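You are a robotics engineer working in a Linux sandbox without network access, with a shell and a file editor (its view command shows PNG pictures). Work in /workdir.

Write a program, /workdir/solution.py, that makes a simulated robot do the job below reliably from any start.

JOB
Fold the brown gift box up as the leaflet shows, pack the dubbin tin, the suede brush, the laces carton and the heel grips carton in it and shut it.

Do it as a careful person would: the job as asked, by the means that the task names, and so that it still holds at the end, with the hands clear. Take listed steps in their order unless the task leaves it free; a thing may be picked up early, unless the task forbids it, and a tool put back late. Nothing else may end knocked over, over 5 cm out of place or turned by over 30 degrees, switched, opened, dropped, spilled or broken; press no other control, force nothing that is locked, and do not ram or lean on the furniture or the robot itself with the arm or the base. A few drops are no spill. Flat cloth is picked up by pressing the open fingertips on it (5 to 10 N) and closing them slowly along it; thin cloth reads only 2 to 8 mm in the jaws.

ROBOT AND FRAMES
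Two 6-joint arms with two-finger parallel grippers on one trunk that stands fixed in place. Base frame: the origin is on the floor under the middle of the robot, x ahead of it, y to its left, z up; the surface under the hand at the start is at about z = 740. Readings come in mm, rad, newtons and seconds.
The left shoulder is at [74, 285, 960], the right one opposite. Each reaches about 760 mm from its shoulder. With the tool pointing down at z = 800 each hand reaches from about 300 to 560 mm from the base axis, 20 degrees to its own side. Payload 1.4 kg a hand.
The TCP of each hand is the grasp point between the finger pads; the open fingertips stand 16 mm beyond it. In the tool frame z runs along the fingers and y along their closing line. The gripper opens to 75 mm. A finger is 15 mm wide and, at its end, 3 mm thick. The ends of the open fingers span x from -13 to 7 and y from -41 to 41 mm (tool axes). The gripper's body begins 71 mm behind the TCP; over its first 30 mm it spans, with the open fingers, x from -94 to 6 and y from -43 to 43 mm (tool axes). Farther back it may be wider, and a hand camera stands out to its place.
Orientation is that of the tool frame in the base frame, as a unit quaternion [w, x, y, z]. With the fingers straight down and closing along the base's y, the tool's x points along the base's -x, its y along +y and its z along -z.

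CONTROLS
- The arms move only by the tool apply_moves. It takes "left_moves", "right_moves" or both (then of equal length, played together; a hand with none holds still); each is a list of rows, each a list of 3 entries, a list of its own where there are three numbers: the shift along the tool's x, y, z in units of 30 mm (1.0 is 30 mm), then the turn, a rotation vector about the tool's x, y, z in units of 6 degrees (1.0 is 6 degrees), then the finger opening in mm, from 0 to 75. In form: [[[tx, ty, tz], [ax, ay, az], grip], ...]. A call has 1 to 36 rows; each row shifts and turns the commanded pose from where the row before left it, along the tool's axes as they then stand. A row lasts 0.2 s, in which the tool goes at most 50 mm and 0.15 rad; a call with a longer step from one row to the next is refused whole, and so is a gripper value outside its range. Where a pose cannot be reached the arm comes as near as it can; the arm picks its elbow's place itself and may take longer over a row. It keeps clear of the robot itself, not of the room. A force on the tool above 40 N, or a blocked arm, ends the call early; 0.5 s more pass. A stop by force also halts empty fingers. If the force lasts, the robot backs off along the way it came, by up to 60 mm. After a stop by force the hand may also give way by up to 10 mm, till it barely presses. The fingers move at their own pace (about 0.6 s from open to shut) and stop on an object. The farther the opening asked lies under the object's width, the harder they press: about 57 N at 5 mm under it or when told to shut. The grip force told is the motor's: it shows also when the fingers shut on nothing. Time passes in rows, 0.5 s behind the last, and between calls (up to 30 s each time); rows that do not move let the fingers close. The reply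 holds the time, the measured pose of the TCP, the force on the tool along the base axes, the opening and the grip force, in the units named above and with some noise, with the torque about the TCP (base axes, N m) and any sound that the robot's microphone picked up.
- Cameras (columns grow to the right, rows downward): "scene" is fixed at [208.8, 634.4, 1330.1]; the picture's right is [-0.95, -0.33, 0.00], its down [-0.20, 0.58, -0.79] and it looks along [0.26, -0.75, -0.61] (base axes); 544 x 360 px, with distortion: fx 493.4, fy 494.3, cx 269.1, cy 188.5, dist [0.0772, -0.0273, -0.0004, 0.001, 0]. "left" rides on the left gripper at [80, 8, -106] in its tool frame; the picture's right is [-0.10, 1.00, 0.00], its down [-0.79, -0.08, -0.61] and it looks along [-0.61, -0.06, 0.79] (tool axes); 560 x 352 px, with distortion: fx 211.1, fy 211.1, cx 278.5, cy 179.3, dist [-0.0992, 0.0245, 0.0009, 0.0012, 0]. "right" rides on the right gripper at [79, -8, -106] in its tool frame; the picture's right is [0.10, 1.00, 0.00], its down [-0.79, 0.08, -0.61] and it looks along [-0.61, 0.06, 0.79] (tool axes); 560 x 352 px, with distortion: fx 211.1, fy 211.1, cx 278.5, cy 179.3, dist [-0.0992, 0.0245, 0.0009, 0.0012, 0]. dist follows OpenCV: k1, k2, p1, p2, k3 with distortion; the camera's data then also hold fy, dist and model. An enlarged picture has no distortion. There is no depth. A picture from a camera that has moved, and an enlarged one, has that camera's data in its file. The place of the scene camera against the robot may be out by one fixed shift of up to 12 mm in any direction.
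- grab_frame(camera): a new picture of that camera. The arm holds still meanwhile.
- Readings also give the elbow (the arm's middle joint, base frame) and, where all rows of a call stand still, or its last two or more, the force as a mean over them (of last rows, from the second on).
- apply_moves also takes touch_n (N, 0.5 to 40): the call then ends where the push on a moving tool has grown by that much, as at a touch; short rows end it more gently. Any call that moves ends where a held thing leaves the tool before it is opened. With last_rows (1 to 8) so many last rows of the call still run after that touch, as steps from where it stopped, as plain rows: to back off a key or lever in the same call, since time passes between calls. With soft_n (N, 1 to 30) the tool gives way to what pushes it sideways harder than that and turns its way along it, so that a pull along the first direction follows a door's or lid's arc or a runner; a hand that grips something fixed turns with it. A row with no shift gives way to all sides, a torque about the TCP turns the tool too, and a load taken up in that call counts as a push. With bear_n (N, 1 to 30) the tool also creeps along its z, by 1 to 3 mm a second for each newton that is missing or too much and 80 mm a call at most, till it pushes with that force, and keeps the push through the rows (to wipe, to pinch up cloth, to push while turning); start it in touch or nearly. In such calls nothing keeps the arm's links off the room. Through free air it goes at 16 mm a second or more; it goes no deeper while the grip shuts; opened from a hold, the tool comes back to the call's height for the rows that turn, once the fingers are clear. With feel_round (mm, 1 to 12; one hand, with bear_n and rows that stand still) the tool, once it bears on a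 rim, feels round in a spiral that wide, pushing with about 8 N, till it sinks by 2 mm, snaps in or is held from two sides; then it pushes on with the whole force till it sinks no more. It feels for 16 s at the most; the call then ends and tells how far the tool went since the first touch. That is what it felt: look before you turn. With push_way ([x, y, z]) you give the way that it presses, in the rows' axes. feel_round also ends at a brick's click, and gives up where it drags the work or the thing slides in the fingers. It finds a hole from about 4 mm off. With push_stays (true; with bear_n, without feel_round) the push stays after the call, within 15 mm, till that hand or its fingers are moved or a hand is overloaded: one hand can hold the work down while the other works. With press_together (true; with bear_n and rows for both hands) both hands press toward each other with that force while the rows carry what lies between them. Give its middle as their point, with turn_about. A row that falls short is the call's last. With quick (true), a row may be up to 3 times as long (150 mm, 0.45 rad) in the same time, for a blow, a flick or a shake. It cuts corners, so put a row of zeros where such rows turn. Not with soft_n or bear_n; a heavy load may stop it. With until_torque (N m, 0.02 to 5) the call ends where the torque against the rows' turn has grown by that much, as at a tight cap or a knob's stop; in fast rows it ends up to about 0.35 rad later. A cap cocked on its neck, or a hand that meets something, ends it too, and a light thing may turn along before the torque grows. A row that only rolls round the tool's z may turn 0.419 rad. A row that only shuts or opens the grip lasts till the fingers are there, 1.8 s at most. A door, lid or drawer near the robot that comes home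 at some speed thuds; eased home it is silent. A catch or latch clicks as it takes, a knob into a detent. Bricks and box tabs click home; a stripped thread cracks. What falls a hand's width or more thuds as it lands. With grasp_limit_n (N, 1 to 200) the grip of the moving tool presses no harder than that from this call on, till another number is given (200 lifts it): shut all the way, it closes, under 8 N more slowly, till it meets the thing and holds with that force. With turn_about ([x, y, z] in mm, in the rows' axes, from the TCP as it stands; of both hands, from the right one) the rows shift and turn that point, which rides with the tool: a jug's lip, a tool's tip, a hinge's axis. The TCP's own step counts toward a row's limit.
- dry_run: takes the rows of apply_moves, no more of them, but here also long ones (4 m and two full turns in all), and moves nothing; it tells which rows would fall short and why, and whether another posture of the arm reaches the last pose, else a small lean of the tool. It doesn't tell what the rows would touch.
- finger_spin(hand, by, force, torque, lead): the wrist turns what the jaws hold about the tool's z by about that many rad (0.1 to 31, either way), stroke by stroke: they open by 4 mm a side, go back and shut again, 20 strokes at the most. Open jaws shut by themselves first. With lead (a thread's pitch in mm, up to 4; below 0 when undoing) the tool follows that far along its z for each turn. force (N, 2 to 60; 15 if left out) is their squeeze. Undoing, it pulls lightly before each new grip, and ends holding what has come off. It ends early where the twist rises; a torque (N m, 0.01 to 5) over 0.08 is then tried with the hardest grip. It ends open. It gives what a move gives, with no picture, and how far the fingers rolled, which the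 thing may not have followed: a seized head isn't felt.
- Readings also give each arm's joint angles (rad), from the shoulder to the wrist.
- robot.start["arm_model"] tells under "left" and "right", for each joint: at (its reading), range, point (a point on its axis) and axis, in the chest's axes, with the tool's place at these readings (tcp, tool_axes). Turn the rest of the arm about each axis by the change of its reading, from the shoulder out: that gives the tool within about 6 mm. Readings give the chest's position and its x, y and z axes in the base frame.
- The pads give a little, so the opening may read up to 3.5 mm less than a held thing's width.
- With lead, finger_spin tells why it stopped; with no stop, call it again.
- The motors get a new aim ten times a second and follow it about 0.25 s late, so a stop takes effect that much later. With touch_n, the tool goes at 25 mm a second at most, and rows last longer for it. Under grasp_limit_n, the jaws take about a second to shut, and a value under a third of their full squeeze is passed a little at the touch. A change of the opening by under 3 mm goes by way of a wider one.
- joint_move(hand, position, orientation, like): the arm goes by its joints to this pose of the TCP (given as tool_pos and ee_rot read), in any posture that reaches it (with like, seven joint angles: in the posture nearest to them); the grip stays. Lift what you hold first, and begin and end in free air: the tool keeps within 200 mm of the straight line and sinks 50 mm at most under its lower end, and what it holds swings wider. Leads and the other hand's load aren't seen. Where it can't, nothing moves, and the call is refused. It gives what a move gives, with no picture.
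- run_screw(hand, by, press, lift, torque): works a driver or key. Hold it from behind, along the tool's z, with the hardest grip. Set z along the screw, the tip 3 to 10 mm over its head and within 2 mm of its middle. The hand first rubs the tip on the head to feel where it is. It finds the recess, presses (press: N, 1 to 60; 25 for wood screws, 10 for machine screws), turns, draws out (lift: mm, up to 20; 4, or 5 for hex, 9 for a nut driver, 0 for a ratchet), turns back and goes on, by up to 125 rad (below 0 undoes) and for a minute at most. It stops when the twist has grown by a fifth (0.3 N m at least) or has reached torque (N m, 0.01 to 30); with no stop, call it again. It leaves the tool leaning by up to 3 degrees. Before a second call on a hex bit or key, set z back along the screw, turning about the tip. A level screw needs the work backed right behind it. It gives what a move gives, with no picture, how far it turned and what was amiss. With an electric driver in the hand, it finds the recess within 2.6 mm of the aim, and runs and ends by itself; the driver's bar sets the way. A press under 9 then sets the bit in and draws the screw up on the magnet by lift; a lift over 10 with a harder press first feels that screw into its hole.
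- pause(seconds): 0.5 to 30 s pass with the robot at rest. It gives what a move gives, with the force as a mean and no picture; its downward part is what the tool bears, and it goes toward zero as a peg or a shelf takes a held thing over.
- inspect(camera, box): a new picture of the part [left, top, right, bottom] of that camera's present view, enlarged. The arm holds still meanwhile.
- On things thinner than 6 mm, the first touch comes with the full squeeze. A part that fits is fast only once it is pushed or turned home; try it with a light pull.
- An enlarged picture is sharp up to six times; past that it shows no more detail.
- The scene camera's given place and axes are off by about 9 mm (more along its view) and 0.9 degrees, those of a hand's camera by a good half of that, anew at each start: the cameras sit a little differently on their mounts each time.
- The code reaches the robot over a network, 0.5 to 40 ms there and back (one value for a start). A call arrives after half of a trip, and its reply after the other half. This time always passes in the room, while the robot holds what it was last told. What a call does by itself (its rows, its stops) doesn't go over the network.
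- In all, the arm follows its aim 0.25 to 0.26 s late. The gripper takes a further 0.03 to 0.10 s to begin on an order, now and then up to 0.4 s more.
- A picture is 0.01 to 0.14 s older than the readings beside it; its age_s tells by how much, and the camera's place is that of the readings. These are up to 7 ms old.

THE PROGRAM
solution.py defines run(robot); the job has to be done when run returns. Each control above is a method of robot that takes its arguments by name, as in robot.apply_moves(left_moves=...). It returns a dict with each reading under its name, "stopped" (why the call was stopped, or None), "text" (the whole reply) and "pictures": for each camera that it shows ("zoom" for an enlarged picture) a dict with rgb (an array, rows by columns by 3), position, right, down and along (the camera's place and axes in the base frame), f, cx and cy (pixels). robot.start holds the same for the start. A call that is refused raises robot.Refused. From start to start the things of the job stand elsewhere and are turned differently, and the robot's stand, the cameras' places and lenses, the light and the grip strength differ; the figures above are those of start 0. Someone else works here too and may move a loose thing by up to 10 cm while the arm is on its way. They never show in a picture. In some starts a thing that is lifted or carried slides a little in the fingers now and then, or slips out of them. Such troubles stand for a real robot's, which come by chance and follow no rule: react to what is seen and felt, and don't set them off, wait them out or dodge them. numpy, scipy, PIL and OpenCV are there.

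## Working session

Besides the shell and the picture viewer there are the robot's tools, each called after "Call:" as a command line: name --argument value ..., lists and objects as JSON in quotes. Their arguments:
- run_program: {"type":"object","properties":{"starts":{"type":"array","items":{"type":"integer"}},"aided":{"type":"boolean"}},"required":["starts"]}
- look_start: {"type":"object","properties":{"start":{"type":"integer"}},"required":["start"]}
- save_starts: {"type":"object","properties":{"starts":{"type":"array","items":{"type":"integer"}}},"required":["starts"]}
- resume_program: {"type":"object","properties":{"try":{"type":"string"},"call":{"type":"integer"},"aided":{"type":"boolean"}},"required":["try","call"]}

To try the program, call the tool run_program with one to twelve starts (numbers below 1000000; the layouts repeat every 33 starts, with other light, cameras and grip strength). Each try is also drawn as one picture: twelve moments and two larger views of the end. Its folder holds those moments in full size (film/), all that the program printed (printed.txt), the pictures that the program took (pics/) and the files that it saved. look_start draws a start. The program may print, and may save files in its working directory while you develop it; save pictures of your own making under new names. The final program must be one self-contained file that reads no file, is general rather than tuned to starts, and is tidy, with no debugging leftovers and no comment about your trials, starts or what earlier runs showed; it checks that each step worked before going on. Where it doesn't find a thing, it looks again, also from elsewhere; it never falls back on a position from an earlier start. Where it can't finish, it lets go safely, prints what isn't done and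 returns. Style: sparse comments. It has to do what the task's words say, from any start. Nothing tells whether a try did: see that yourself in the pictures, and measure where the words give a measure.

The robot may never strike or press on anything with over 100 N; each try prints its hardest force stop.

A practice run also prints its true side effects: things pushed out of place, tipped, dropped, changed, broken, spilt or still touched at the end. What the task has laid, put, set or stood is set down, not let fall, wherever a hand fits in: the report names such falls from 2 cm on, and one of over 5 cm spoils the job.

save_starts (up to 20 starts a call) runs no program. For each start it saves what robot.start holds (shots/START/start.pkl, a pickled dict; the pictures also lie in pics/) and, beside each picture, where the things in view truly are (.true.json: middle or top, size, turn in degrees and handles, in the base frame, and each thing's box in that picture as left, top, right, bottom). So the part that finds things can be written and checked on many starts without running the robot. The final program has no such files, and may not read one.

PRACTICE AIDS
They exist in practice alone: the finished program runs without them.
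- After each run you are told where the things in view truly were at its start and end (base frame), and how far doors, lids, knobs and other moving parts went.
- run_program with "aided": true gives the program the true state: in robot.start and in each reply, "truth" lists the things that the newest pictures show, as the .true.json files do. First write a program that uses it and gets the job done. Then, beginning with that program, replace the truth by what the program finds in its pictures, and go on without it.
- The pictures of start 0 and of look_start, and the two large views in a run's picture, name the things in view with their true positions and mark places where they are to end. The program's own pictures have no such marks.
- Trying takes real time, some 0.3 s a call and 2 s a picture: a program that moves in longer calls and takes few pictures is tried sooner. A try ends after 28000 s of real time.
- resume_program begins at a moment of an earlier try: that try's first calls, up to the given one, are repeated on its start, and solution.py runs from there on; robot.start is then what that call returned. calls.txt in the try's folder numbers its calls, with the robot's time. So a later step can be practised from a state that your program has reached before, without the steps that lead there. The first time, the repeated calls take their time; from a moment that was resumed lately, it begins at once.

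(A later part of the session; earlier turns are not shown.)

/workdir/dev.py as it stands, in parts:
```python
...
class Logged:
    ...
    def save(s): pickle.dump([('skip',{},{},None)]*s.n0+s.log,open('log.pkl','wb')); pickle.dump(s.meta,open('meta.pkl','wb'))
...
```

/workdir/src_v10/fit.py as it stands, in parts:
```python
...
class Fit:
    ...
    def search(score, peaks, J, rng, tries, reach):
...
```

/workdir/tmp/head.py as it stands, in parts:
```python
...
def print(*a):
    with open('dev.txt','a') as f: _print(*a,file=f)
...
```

```bash
cd /workdir; sed -n 393,604p src/job.py; sed -n 60,108p src/moves.py; sed -n 863,905p src/job.py; grep -n "UNCREASED\|BENT\|PATIENCE" src/*.py | head -20
```

```text
    def let_go(self, hand, hold):
        self.do(OTHER[hand], hold.slack(), hold.slack(60), speed=15)
        self.world.loosen(3, 1.5)

    def lever(self, hand, way, rest, slant, goal):
        """One hold on a panel that stands at rest degrees. Tells where it may stand now, and how the fingertips slid."""
        rig, arm, flat = self.rig, self.rig.arm[hand], rest < 8
        first, press, up = slant * np.clip((16 - rest) / 10, 0, 1), 11 if flat else 24, way.edge(rest)[1] / 2
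        self.do(hand, way.stand(first, 75, up=17 + up), speed=12)
        if flat:
            self.look(hand)
        self.do(hand, way.stand(first, 75, up=8 + up), speed=5)
        rig.settle(hand, 1.0)
        self.do(hand, way.stand(first, 75), way.stand(first, 75, press=press), speed=4)
        before, meets = arm.true()[:3, 3], way.opening(first, rest)
        self.do(hand, *[way.stand(first, 75 if flat else meets, meets - (26 if flat else 31), press)] * 5, grasp_limit_n=10)
        span, outward = arm.width, (arm.true()[:3, 3] - before) @ (self.world.box @ way.frame)[:3, 1]
        print("   rest", round(rest), "foot", round(way.foot), "slant", round(slant, 1), "span", round(span - meets, 1), "outward", round(outward, 1), arm.squeeze)  #dev
        if span < meets - (way.foot - 5 if flat else 28):
            self.do(hand, *[way.stand(first, 75, press=press / 2)] * 3, grasp_limit_n=200)
            return rest if rest > 30 else 4, outward
        way.foot += min(span + 2.5 - meets, 0) if flat else 0
        self.world.expect(way.name, rest, 12)
        after = self.crease(hand, way, span, first) if way.name == "rim" else self.carry(hand, way, span, first, rest, goal)
        tilts = np.linspace(way.tilt if after > 4 else 4, 4, 6)
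        self.do(hand, *[way.stand(t, w, press=22) for t, w in zip(tilts, np.linspace(min(arm.width + 8, 75), 75, 6))], grasp_limit_n=200)
        return after, outward

    def crease(self, hand, way, span, first):
        """Tilts with the edge of the inner wall. The jaws close little by little, lest the standing fingertip slide onto the rim."""
        tilts = [*np.arange(first + 2, way.tilt, 3.5), *[way.tilt] * 5]
        steps = [way.stand(t, span - 3 - 0.2 * t, span - 7.5 - 3.3 * np.clip(k // 2 - 1, 0, 3), 26) for k, t in enumerate(tilts)]
        self.do(hand, way.stand(first, span, span - 3.5, 24), *steps[:4], grasp_limit_n=20)
        print("   bite", self.rig.arm[hand].width, self.rig.arm[hand].squeeze)  #dev
        if self.rig.arm[hand].squeeze < 1.5:
            return 4
        self.do(hand, *steps[4:], grasp_limit_n=20)
        self.mark(hand, "tipped")  #dev
        self.rig.wait(6)
        return 11 if self.rig.arm[hand].squeeze > 1.5 else 5.5

    def carry(self, hand, way, span, first, rest, goal):
        """Tilts with the panel's edge on the pad; tells where the panel may stand afterwards."""
        rig, arm, low = self.rig, self.rig.arm[hand], rest < 16
        shut, most = way.opening(way.tilt, goal if way.foot > 35 else min(goal, 105)), way.carried(rest, first, way.tilt)
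        tilts, least = [*np.arange(first + 2, way.tilt, 3.5), *[way.tilt] * 5], shut
        shut -= 0.9 * (way.foot - 24) * (way.foot <= 35 and goal > 110)  # the standing fingertip may slide toward the crease
        steps = [way.stand(t, max(way.opening(t, min(way.carried(rest, first, t), goal)) - 3, least), shut, 26) for t in tilts]
        if low:
            self.do(hand, way.stand(first, span, span - 6, 24), *steps[:4], grasp_limit_n=20)
            if arm.width < shut + 3:
                return 4
        self.do(hand, *steps[4 * low:], grasp_limit_n=14 if low else way.squeeze)
        print("   most", most, "w", round(arm.width, 1), "shut", round(shut, 1))  #dev
        self.mark(hand, "tipped")  #dev
        if way.foot > 35 and arm.width < way.opening(way.tilt, min(goal, 108)) + 2:
            self.do(hand, *[way.stand(way.tilt, shut, press=26)] * 4, grasp_limit_n=15)
            goal > 110 and self.mark(hand, "curled")  #dev
            rig.wait(28 if goal > 110 else 4)
            return 0.59 * (goal - 10)
        if low and arm.width < shut + 2 and arm.squeeze < 1.5:
            return 6
        rig.wait(4)
        return 0.57 * (min(most, goal) - 9)

    def strokes(self, name, least, goal):
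        """Levers a panel up in one way, hold by hold; tells whether it stays at the least angle before progress ends."""
        W, slant, stalled = self.world, -2.0, 0
        hand, way = self.one_way(name, lever_moves(name))
        way.hardest = max(28 - sum(key[0] == name for key in self.used), 24)
        self.travel(hand, way.set_for(W.angles[name]).stand(slant, 75, up=55).moved(W.box))
        self.look(hand, name)
        while (rest := W.angles[name]) < least and stalled < 3:
            after, outward = self.lever(hand, way.set_for(rest), rest, slant, goal)
            self.lift_off(hand, 55)
            self.rig.realign(hand)
            W.loosen(3, 1.5)
            W.expect(name, after, min(1 + after / 5, 10))
            self.look(hand, name)
            slant = np.clip(slant + np.clip(0.3 * (outward - 0.5), -1.7, 1.7) * (rest < 8), -6, 2)
            stalled += 1 if W.angles[name] < rest + 5 else 0.3
        return rest >= least

    def fold_up(self, name, least, goal):
        if not any(self.strokes(name, least, goal) for _ in range(3)):
            raise Trouble(f"the {name} does not come up")

    def fold_ear(self, name):
        """A back ear that sticks out jams the back wall."""
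        W = self.world
        least = 62 if name[0] == "front ear" else min(82.5 - sum(key[0] == name for key in self.used), 80.5)
        if W.angles[name] > least:
            return
        hand, way, hold = self.take_places(name)
        self.do(hand, way.above(25), speed=15)
        self.look(hand, name)
        if abs(W.angles[name] - way.rest) > 20:
            raise Trouble(f"the {name} stands elsewhere")
        self.do(hand, way.above(0), speed=8)
        self.rig.settle(hand, 2)
        self.do(hand, *[way.closing(k / 5) for k in range(1, 6)], grasp_limit_n=200)
        self.do(hand, *way.sweep(), way.sweep()[-1], turn=8, grasp_limit_n=25)
        self.mark(hand, "end")  #dev
        self.rig.wait(10)
        self.do(hand, *[way.at(deg, 0) for deg in np.linspace(way.last, 82, 7)], *[way.at(80, 28)] * 3, way.at(80, 28, 45), turn=8)
        self.let_go(hand, hold)
        W.expect(name, 0.59 * way.last, 5)
        self.look(hand, name)
        if W.angles[name] < least:
            raise Trouble(f"the {name} has sprung back")

    def press_rim(self, hand, way, creased):
        """Bends the rim over the ears; tells how far the fingertip has sunk. Where they jam, they do less so the next time."""
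        arm, steps = self.rig.arm[hand], way.again() if creased else way.over()
        self.do(hand, steps[0], speed=12)
        self.rig.settle(hand, 1.5)
        self.do(hand, *steps[1:-2 if creased else None], speed=5)
        self.mark(hand, "upright")  #dev
        if creased:
            self.do(hand, *steps[-2:], speed=3, turn=4)
        for grip in (29, 33, 38):
            self.do(hand, *[way.press(grip)] * 8, speed=3)
            self.mark(hand, "pressed")  #dev
            if (sunk := arm.goal.T[2, 3] - arm.true()[2, 3]) > 17:
                break
        return sunk

    def roll_front(self, hand, way):
        """Draws the inner wall down against the ears and eases the squeeze while its tabs sink into the slots."""
        arm, self.rig.clicks, self.world.outcomes = self.rig.arm[hand], 0, CREASED
        for k in range(4):
            sunk = self.press_rim(hand, way, k > 0 or way.bend > 42)
            if sunk > 27.5:
                break
            if sunk <= 17:  # half-way down, the ears have swung inward under the inner wall
                self.rig.wait(12)
            self.do(hand, *way.off(), speed=8)
        else:
            self.world.outcomes = UNCREASED + BENT
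            return self.do(hand, way.above(25))
        if move_pts(inv(self.world.box) @ arm.true(), arm.goal.at)[0] < -53:  # down the wrong side of the inner wall
            self.world.outcomes = UNCREASED + BENT
            return self.lift_off(hand, 55)
        self.do(hand, *way.tuck(), way.tuck()[-1], speed=4)
        self.mark(hand, "tuck")  #dev
        if arm.width < 33:
            self.rig.wait(20)
            self.do(hand, way.step((-12, 8), 0, 27, 0, (-3, 0)), *[way.astride(10, 0)] * 8, grasp_limit_n=25)
            self.do(hand, *[way.astride(10, 0)] * 5, grasp_limit_n=200)
        self.mark(hand, "squeezed")  #dev
        if not 5 < arm.width < 13:
            self.world.outcomes = UNCREASED + BENT
        else:
            light = arm.width - (1.5 if arm.squeeze > 44 else 0.3)  # the jaws ignore too small a change
            self.do(hand, *[way.astride(10, light)] * 4, grasp_limit_n=12)
            if way.raised and arm.squeeze > 28:
                self.do(hand, *[way.astride(10, light + 3.2)] * 3, *[way.astride(10, light - 1)] * 7)
            light = arm.goal.grip
            self.do(hand, *[way.astride(3, light, 22)] * 4, way.astride(3, light, 8), speed=3)
            self.mark(hand, "dragged")  #dev
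        ajar, wide = arm.width + 3.5, max(30, arm.width + 15)
        self.do(hand, *[way.astride(4, ajar)] * 4, *[way.astride(14, wide)] * 3, way.astride(90, wide), grasp_limit_n=200)

    def fold_front(self):
        W = self.world
        hand, way, hold = self.take_places("front")
        self.do(hand, way.above(15), speed=15)
        self.look(hand)
        W.outcomes = UNCREASED
        if not way.raised:
            self.do(hand, way.above(6), speed=5)
            self.rig.settle(hand)
            self.do(hand, *way.sweep(), speed=6)
            self.mark(hand, "swept")  #dev
            self.rig.wait(5)
            self.do(hand, *way.back(), speed=12)
            W.take(hand, W.picture(hand))
        if W.outcomes or W.angles["front"] > 20:
            self.roll_front(hand, way)
        self.let_go(hand, hold)
        self.look(hand)

    def seat(self, along):
        """Presses the rim down, so that the tabs click home."""
        W = self.world
        hand, way = self.one_way("rim", across(Seat, (along,)))
        self.travel(hand, way.at(90).moved(W.box))
        self.look(hand)
        self.do(hand, way.at(56), way.at(52), speed=12)
        self.rig.settle(hand)
        W.outcomes = CREASED
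        self.do(hand, *[way.at(45, 10)] * 3, *[way.at(45, 24)] * 10, speed=3)
        self.mark(hand, "seated")  #dev
        self.lift_off(hand, 45)
        W.loosen(2, 1)
        self.look(hand)

    def fold_front_wall(self):
        W = self.world
        for along in (0, 0, 0, 50, -50, 0):
            if W.outcomes:
                self.look("left")
            if W.angles["front"] < 20:
                W.expect("rim", min(W.angles["rim"], 5) if W.angles["rim"] < 16 else W.angles["rim"], 1.5)
                self.fold_up("rim", 8, 105)
            if W.angles["front"] < 80:
                self.fold_front()
            if W.angles["front"] >= 80:
                self.seat(along)
            if W.angles["front"] >= 80 and self.rig.clicks >= 2:
                return W.believe(*W.supposing({name: (90, 2) for name in FRONT}))
        raise Trouble("the tabs of the inner wall have not clicked")
        self.frame, self.flip, self.lean, self.along = crease_frame(name) @ pose(p=along * EX), flip, lean, along
        self.touching = {"front": FRONT, "rim": FRONT}.get(name, [name, *(n for n in FOLDS if PANELS[n][0] == name)])
        self.name, self.key, self.cost = name, (name, flip, lean), 0.1 * abs(lean) + 0.02 * abs(along)

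    def step(self, place, tilt, grip, finger, force=(0, 0)):
        """finger is how far outward of the jaws' middle the fingertips' line meets the place."""
        at = vec(1 + np.clip(self.lean, -5, 5), self.flip * finger, TIP)
        R = rot(EX, tilt) @ rot(EZ, 90 - 90 * self.flip) @ DOWN @ rot(EY, -self.lean)
        return Step(tool_at(R, (0, *place), at), grip, (0, *force), at).moved(self.frame)


class Lever(Across):
    """One fingertip stands on the card behind a crease; the other pad carries the panel's edge round as the hand tilts."""

    def __init__(self, name, length, tilt, *way):
        super().__init__(name, *way)
        self.length, self.tilt, self.foot, self.hardest = length, tilt, 42.0, 26
        self.squeeze = 12 if name == "flap" else 10
        self.steepest = 12 if name == "rim" else 90
        self.cost += 0.7 * (26 - tilt)

    def edge(self, deg):
        """The panel's edge as seen from the standing fingertip."""
        return polar(self.length, deg, CARD / 2) + (self.foot, -CARD / 2)

    def set_for(self, deg):
        self.foot = min(42, 67 - polar(self.length, deg, CARD / 2)[0])
        return self

    def opening(self, tilt, deg):
        if deg - tilt < 90:
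            return self.edge(deg) @ polar(1, tilt)
        return (CARD / 2 + polar(1, deg - 90) @ (self.foot, -CARD / 2)) / math.sin(math.radians(deg - tilt))

    def carried(self, deg, first, tilt):
        """The angle that the panel gets to from deg when the hand tilts from first to tilt."""
        height = self.edge(deg) @ polar(1, first + 90)
        return next((d for d in range(int(deg), int(tilt) + 80) if self.edge(d) @ polar(1, tilt + 90) >= height), 180)

    def stand(self, tilt, span, grip=None, press=0.0, up=0.0):
        return self.step((-self.foot, CARD / 2 + up), tilt, grip or span, -span / 2, (0, -min(press, self.hardest)))

    def sample(self):
        self.set_for(0)
        first = [self.stand(-4, 75, up=40), self.stand(-6, 75, press=11), self.stand(self.tilt, 58, press=26)]
        self.set_for(self.steepest)
        return first + [self.stand(1, 75, up=55), *(self.stand(self.tilt, span, press=26) for span in (60, 62 - self.steepest / 2.2))]


    def recover(self, trouble):
        W = self.world
        self.used.append(self.grasp)
        if self.load:
            self.put_back()
        self.retreat()
        if isinstance(trouble, Lost):
            if 20 < W.angles["front"] < 80 and not W.outcomes:
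                W.outcomes = UNCREASED + CREASED
            self.find_box(W.place[:2], 160, W.place[2] + np.arange(-60, 61, 4))
        if self.placed and W.angles["back"] < 30 and max(np.divide(gap(W.box, lying(self.work)), (30, 10))) > 1:
            try:
                self.place_box()
            except Trouble:
                self.retreat()

    def attempt(self, name, step):
        trouble, began = None, self.rig.last["clock"]
        for _ in range(8):
            try:
                if trouble:
                    self.recover(trouble)
                step()
                return True
            except (Trouble, self.robot.Refused) as error:
                trouble = error
                print("TROUBLE", self.robot.n, repr(trouble)[:110], [f.name + str(f.lineno) for f in traceback.extract_tb(trouble.__traceback__)][1:4])  #dev
                self.mark("left", "trouble", "scene")  #dev
            print(f"Could not {name}: {str(trouble)[:90]}.")
            if self.rig.last["clock"] > began + PATIENCE:
                break
        return False

    def finish(self):
        """Sets down what is held and takes the hands clear."""
        with suppress(Trouble, self.robot.Refused):
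            if self.load:
                self.put_back()
            self.retreat()
            for hand in HANDS:
                self.rest(hand)


src/job.py:11:PATIENCE = 1000    # seconds for which a step is tried again
src/job.py:531:            self.world.outcomes = UNCREASED + BENT
src/job.py:534:            self.world.outcomes = UNCREASED + BENT
src/job.py:544:            self.world.outcomes = UNCREASED + BENT
src/job.py:561:        W.outcomes = UNCREASED
src/job.py:871:                W.outcomes = UNCREASED + CREASED
src/job.py:892:            if self.rig.last["clock"] > began + PATIENCE:
src/moves.py:13:UNCREASED = front_at((0, 10, 0), (25, 15, 0), (48, 28, 3), (45, 25, 38), (52, 28, 70))
src/moves.py:14:BENT = [{**front_at(front)[0], **{(name, s): angle for name, angle in (("side", sides), ("front ear", ears)) for s in (1, -1)}}
src/moves.py:17:CREASED = BENT + [
```

```bash
cd /workdir; cat > tmp/m3.py <<'E'
import sys,glob,re
from PIL import Image, ImageDraw
rows=[]
for s in (216,219):
    calls=[l.split() for l in open(f'runs/086_start{s}/calls.txt') if l[0].isdigit()]
    P=[(int(c[0]),round(float(c[1])-float(calls[i-1][1]),1),round(float(calls[i+1][1])-float(c[1]),1)) for i,c in enumerate(calls[:-1]) if c[3]=='pause' and 270<int(c[0])<480]
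    print(s,P)
    pic=[int(c[0]) for c in calls if c[3] in('grab_frame','inspect')]
    files=[f for f in sorted(glob.glob(f'runs/086_start{s}/pics/*.png'),key=lambda f:int(re.search(r'(\d+)_\w+.png',f).group(1))) if '000_' not in f]
    print(len(pic),len(files),[(c,f.split('/')[-1]) for c,f in zip(pic,files) if 290<c<420])
    print([ (c[0],c[1],c[3][:5]) for c in calls if 305<int(c[0])<392])
E
./py tmp/m3.py
```

```text
216 [(275, 10.6, 5.1), (291, 10.5, 5.2), (308, 6.5, 1.7), (323, 5.5, 3.4), (334, 20.5, 3.5), (385, 20.5, 3.6), (408, 20.5, 3.5), (429, 20.6, 3.7), (451, 20.5, 3.6), (478, 20.6, 3.5)]
109 109 [(294, '332_right.png'), (297, '335_left.png'), (299, '337_left.png'), (311, '350_left.png'), (313, '352_left.png'), (317, '356_left.png'), (325, '365_left.png'), (341, '382_left.png'), (343, '384_left.png'), (347, '388_left.png'), (359, '401_left.png'), (362, '404_left.png'), (367, '409_left.png'), (392, '436_left.png'), (395, '439_left.png'), (400, '444_left.png'), (415, '460_left.png'), (417, '462_left.png')]
[('306', '626.0', 'apply'), ('307', '628.4', 'apply'), ('308', '634.9', 'pause'), ('309', '636.6', 'apply'), ('310', '639.4', 'apply'), ('311', '639.4', 'grab_'), ('312', '641.8', 'apply'), ('313', '641.8', 'grab_'), ('314', '644.9', 'apply'), ('315', '647.6', 'apply'), ('316', '648.8', 'apply'), ('317', '648.8', 'grab_'), ('318', '649.9', 'apply'), ('319', '650.9', 'apply'), ('320', '651.7', 'apply'), ('321', '652.4', 'apply'), ('322', '659.6', 'apply'), ('323', '665.1', 'pause'), ('324', '668.5', 'apply'), ('325', '668.5', 'grab_'), ('326', '670.6', 'apply'), ('327', '671.4', 'apply'), ('328', '672.1', 'apply'), ('329', '672.9', 'apply'), ('330', '678.0', 'apply'), ('331', '680.4', 'apply'), ('332', '682.5', 'apply'), ('333', '685.3', 'apply'), ('334',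 '705.8', 'pause'), ('335', '709.3', 'apply'), ('336', '710.9', 'apply'), ('337', '712.2', 'apply'), ('338', '715.4', 'apply'), ('339', '719.8', 'apply'), ('340', '722.5', 'apply'), ('341', '722.5', 'grab_'), ('342', '725.4', 'apply'), ('343', '725.4', 'grab_'), ('344', '728.5', 'apply'), ('345', '731.3', 'apply'), ('346', '732.5', 'apply'), ('347', '732.5', 'grab_'), ('348', '734.8', 'apply'), ('349', '735.5', 'apply'), ('350', '736.2', 'apply'), ('351', '741.4', 'apply'), ('352', '743.6', 'apply'), ('353', '744.5', 'apply'), ('354', '746.2', 'apply'), ('355', '748.5', 'apply'), ('356', '751.3', 'apply'), ('357', '756.6', 'apply'), ('358', '759.4', 'apply'), ('359', '759.4', 'grab_'), ('360', '762.3', 'joint'), ('361', '764.8', 'apply'), ('362', '764.9', 'grab_'), ('363', '765.8', 'joint'), ('364', '768.7', 'apply'), ('365', '771.5', 'apply'), ('366', '772.6', 'apply'), ('367', '772.6', 'grab_'), ('368', '774.8', 'apply'), ('369', '775.6', 'apply'), ('370', '776.5', 'apply'), ('371', '781.6', 'apply'), ('372', '784.3', 'apply'), ('373', '786.6', 'apply'), ('374', '788.0', 'apply'), ('375', '791.3', 'apply'), ('376', '793.4', 'apply'), ('377', '794.1', 'apply'), ('378', '794.8', 'apply'), ('379', '795.6', 'apply'), ('380', '800.7', 'apply'), ('381', '803.2', 'apply'), ('382', '804.2', 'apply'), ('383', '806.3', 'apply'), ('384', '809.1', 'apply'), ('385', '829.6', 'pause'), ('386', '833.2', 'apply'), ('387', '834.7', 'apply'), ('388', '836.1', 'apply'), ('389', '839.2', 'apply'), ('390', '843.6', 'apply'), ('391', '846.3', 'apply')]
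219 [(284, 10.5, 5.1), (299, 10.5, 5.1), (315, 10.5, 5.2), (332, 6.5, 1.7), (347, 5.5, 3.6), (377, 20.5, 3.6), (403, 20.5, 3.5), (437, 20.5, 3.5), (463, 20.6, 3.6)]
115 115 [(293, '334_right.png'), (302, '344_right.png'), (304, '346_right.png'), (308, '350_right.png'), (318, '361_right.png'), (321, '364_left.png'), (323, '366_left.png'), (335, '379_left.png'), (337, '381_left.png'), (341, '385_left.png'), (349, '393_left.png'), (360, '405_left.png'), (362, '407_left.png'), (366, '411_left.png'), (384, '431_left.png'), (387, '434_left.png'), (392, '439_left.png'), (410, '458_left.png'), (417, '465_left.png'), (418, '466_right.png'), (419, '467_zoom.png')]
[('306', '618.8', 'apply'), ('307', '619.8', 'apply'), ('308', '619.8', 'grab_'), ('309', '621.3', 'apply'), ('310', '622.0', 'apply'), ('311', '622.9', 'apply'), ('312', '623.6', 'apply'), ('313', '625.1', 'apply'), ('314', '629.8', 'apply'), ('315', '640.3', 'pause'), ('316', '645.5', 'apply'), ('317', '647.4', 'apply'), ('318', '647.4', 'grab_'), ('319', '650.9', 'apply'), ('320', '652.0', 'apply'), ('321', '652.0', 'grab_'), ('322', '653.7', 'apply'), ('323', '653.7', 'grab_'), ('324', '654.8', 'apply'), ('325', '655.5', 'apply'), ('326', '656.2', 'apply'), ('327', '657.1', 'apply'), ('328', '658.6', 'apply'), ('329', '665.0', 'apply'), ('330', '667.1', 'apply'), ('331', '669.4', 'apply'), ('332', '675.9', 'pause'), ('333', '677.6', 'apply'), ('334', '680.4', 'apply'), ('335', '680.4', 'grab_'), ('336', '682.5', 'apply'), ('337', '682.5', 'grab_'), ('338', '686.3', 'apply'), ('339', '689.0', 'apply'), ('340', '690.1', 'apply'), ('341', '690.2', 'grab_'), ('342', '691.4', 'apply'), ('343', '692.1', 'apply'), ('344', '692.9', 'apply'), ('345', '693.6', 'apply'), ('346', '700.7', 'apply'), ('347', '706.2', 'pause'), ('348',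 '709.8', 'apply'), ('349', '709.8', 'grab_'), ('350', '712.0', 'apply'), ('351', '712.7', 'apply'), ('352', '713.5', 'apply'), ('353', '714.3', 'apply'), ('354', '719.6', 'apply'), ('355', '721.9', 'apply'), ('356', '724.1', 'apply'), ('357', '726.8', 'apply'), ('358', '732.1', 'apply'), ('359', '734.9', 'apply'), ('360', '734.9', 'grab_'), ('361', '739.1', 'apply'), ('362', '739.1', 'grab_'), ('363', '740.0', 'apply'), ('364', '742.7', 'apply'), ('365', '743.8', 'apply'), ('366', '743.8', 'grab_'), ('367', '746.0', 'apply'), ('368', '746.7', 'apply'), ('369', '747.5', 'apply'), ('370', '752.6', 'apply'), ('371', '754.9', 'apply'), ('372', '756.8', 'apply'), ('373', '759.3', 'apply'), ('374', '760.8', 'apply'), ('375', '762.8', 'apply'), ('376', '765.5', 'apply'), ('377', '786.0', 'pause'), ('378', '789.6', 'apply'), ('379', '791.1', 'apply'), ('380', '792.5', 'apply'), ('381', '795.6', 'apply'), ('382', '799.9', 'apply'), ('383', '802.7', 'apply'), ('384', '802.7', 'grab_'), ('385', '804.4', 'joint'), ('386', '806.0', 'apply'), ('387', '806.0', 'grab_'), ('388', '806.8', 'joint'), ('389', '809.8', 'apply'), ('390', '812.5', 'apply'), ('391', '813.6', 'apply')]
```

```bash
cd /workdir; cat > tmp/m4.py <<'E'
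from PIL import Image, ImageDraw
R=[('216',['352_left','356_left','365_left','384_left']),('219',['381_left','385_left','393_left','407_left'])]
import glob,re
for s in ('213','215'):
    calls=[l.split() for l in open(f'runs/086_start{s}/calls.txt') if l[0].isdigit()]
    P=[(int(c[0]),round(float(c[1])-float(calls[i-1][1]),1)) for i,c in enumerate(calls[:-1]) if c[3]=='pause']
    print(s,P)
    sw=[c for c,d in P if 5.3<d<5.7][0]
    pic=[int(c[0]) for c in calls if c[3] in('grab_frame','inspect')]
    files=[f for f in sorted(glob.glob(f'runs/086_start{s}/pics/*.png'),key=lambda f:int(re.search(r'(\d+)_\w+.png',f).group(1))) if '000_' not in f]
    k=min(i for i,c in enumerate(pic) if c>sw)
    R.append((s,[files[i].split('/')[-1][:-4] for i in (k-2,k-1,k,k+2)]))
im=Image.new('RGB',(480*4,302*4))
for r,(s,row) in enumerate(R):
    for c,f in enumerate(row):
        p=Image.open(f'runs/086_start{s}/pics/{f}.png').resize((480,302)); ImageDraw.Draw(p).text((5,5),s+' '+f,fill='red'); im.paste(p,(480*c,302*r))
im.save('tmp/m.png')
E
./py tmp/m4.py; sed -n 8,30p src/moves.py; grep -n "outcomes" src/world.py; for s in 211 212 213 214 215 216 217 218 219 220; do ./py - <<E
calls=[l.split() for l in open('runs/086_start$s/calls.txt') if l[0].isdigit()]
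print($s,[round(float(c[1])-float(calls[i-1][1])) for i,c in enumerate(calls[:-1]) if c[3]=='pause'][9:24], calls[-1][:2])
E
done
```

```text
213 [(25, 4.6), (37, 4.5), (47, 4.5), (60, 28.5), (77, 4.5), (90, 4.5), (102, 4.6), (114, 4.5), (127, 28.5), (230, 10.5), (245, 10.5), (261, 10.6), (274, 10.5), (291, 6.5), (306, 5.5), (317, 12.5), (326, 20.5), (357, 4.5), (396, 4.5), (409, 28.5), (438, 4.5), (451, 28.5), (480, 4.5), (493, 4.6), (506, 4.5), (514, 15.5), (639, 20.6)]
215 [(25, 4.5), (50, 4.5), (62, 4.5), (74, 4.6), (88, 4.6), (100, 4.5), (113, 28.5), (129, 4.5), (142, 4.5), (170, 4.6), (182, 4.5), (195, 28.6), (279, 10.6), (294, 10.6), (310, 10.5), (325, 10.5), (351, 6.6), (366, 5.5), (377, 12.5), (387, 20.6), (469, 4.6), (481, 4.6), (492, 28.5), (519, 4.5), (532, 28.6), (548, 4.5), (560, 4.5), (573, 4.6), (586, 4.5), (595, 15.6), (715, 20.6)]
def front_at(*states):
    return [{name: (deg, 6) for name, deg in zip(FRONT, angles)} for angles in states]


# How the front may stand before its top has been creased over, and afterwards.
UNCREASED = front_at((0, 10, 0), (25, 15, 0), (48, 28, 3), (45, 25, 38), (52, 28, 70))
BENT = [{**front_at(front)[0], **{(name, s): angle for name, angle in (("side", sides), ("front ear", ears)) for s in (1, -1)}}
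        for front, sides, ears in (((51, 57, 28), (84, 3), (85, 3)), ((52, 55, 60), (84, 3), (85, 3)),
                                   ((60, 66, 7), (79, 6), (96, 4)), ((55, 82, 4), (70, 7), (98, 4)))]
CREASED = BENT + [
    {"front": (90, 1.5), "rim": (84, 5), "inner": (96, 5), **{(name, s): (89.5, 0) for name in ("side", "front ear") for s in (1, -1)}}]


def lid_at(*states):
    return [{name: (deg, 4) for name, deg in zip(("back", "lid", "flap"), angles)} for angles in states]


SHUT = {"back": (88, 0), "lid": (94, 0), "flap": (85, 0)}
SPRUNG = lid_at(*((back, lid, flap) for back, lid in ((85, 74), (80, 63), (70, 52), (52, 46), (49, 30)) for flap in (40, 60)))


def crease_frame(name, angles=None):
    """x along the crease, y the way its panel lies when flat, z the way it rises."""
17:        self.outcomes = []  # what may have become of the folds, {name: (angle, doubt)} each; the next picture decides
104:        priors = [self.supposing(folds) for folds in self.outcomes or [{}]]
108:        self.outcomes and print("   outcomes", [(round(t[0].quality, 2), t[0].count) for t in tried])  #dev
113:        self.outcomes = []
148:            self.loosen(8 * bool(self.outcomes), 0)
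211 [10, 10, 10, 6, 6, 6, 12, 20, 4, 29, 4, 4, 28, 4, 4] ['637', '1320.2']
212 [4, 28, 10, 10, 10, 10, 6, 6, 6, 12, 21, 4, 4, 28, 28] ['751', '1583.0']
213 [10, 10, 11, 10, 6, 6, 12, 20, 4, 4, 28, 4, 28, 4, 5] ['650', '1343.0']
214 [11, 11, 10, 10, 7, 6, 6, 13, 21, 4, 5, 28, 4, 28, 4] ['658', '1377.1']
215 [5, 4, 29, 11, 11, 10, 10, 7, 6, 12, 21, 5, 5, 28, 4] ['726', '1499.3']
216 [11, 11, 11, 10, 6, 6, 20, 20, 20, 21, 20, 21, 20, 21, 20] ['785', '1895.6']
217 [10, 10, 10, 10, 6, 6, 12, 20, 20, 4, 4, 4, 28, 4, 4] ['684', '1472.6']
218 [10, 10, 11, 10, 6, 6, 6, 12, 20, 20, 4, 28, 4, 4, 28] ['668', '1414.4']
219 [10, 10, 10, 10, 6, 6, 20, 20, 20, 21, 21, 20, 20, 20, 20] ['797', '1818.3']
220 [10, 10, 10, 10, 10, 7, 6, 6, 12, 20, 4, 5, 28, 4, 4] ['701', '1422.4']
```

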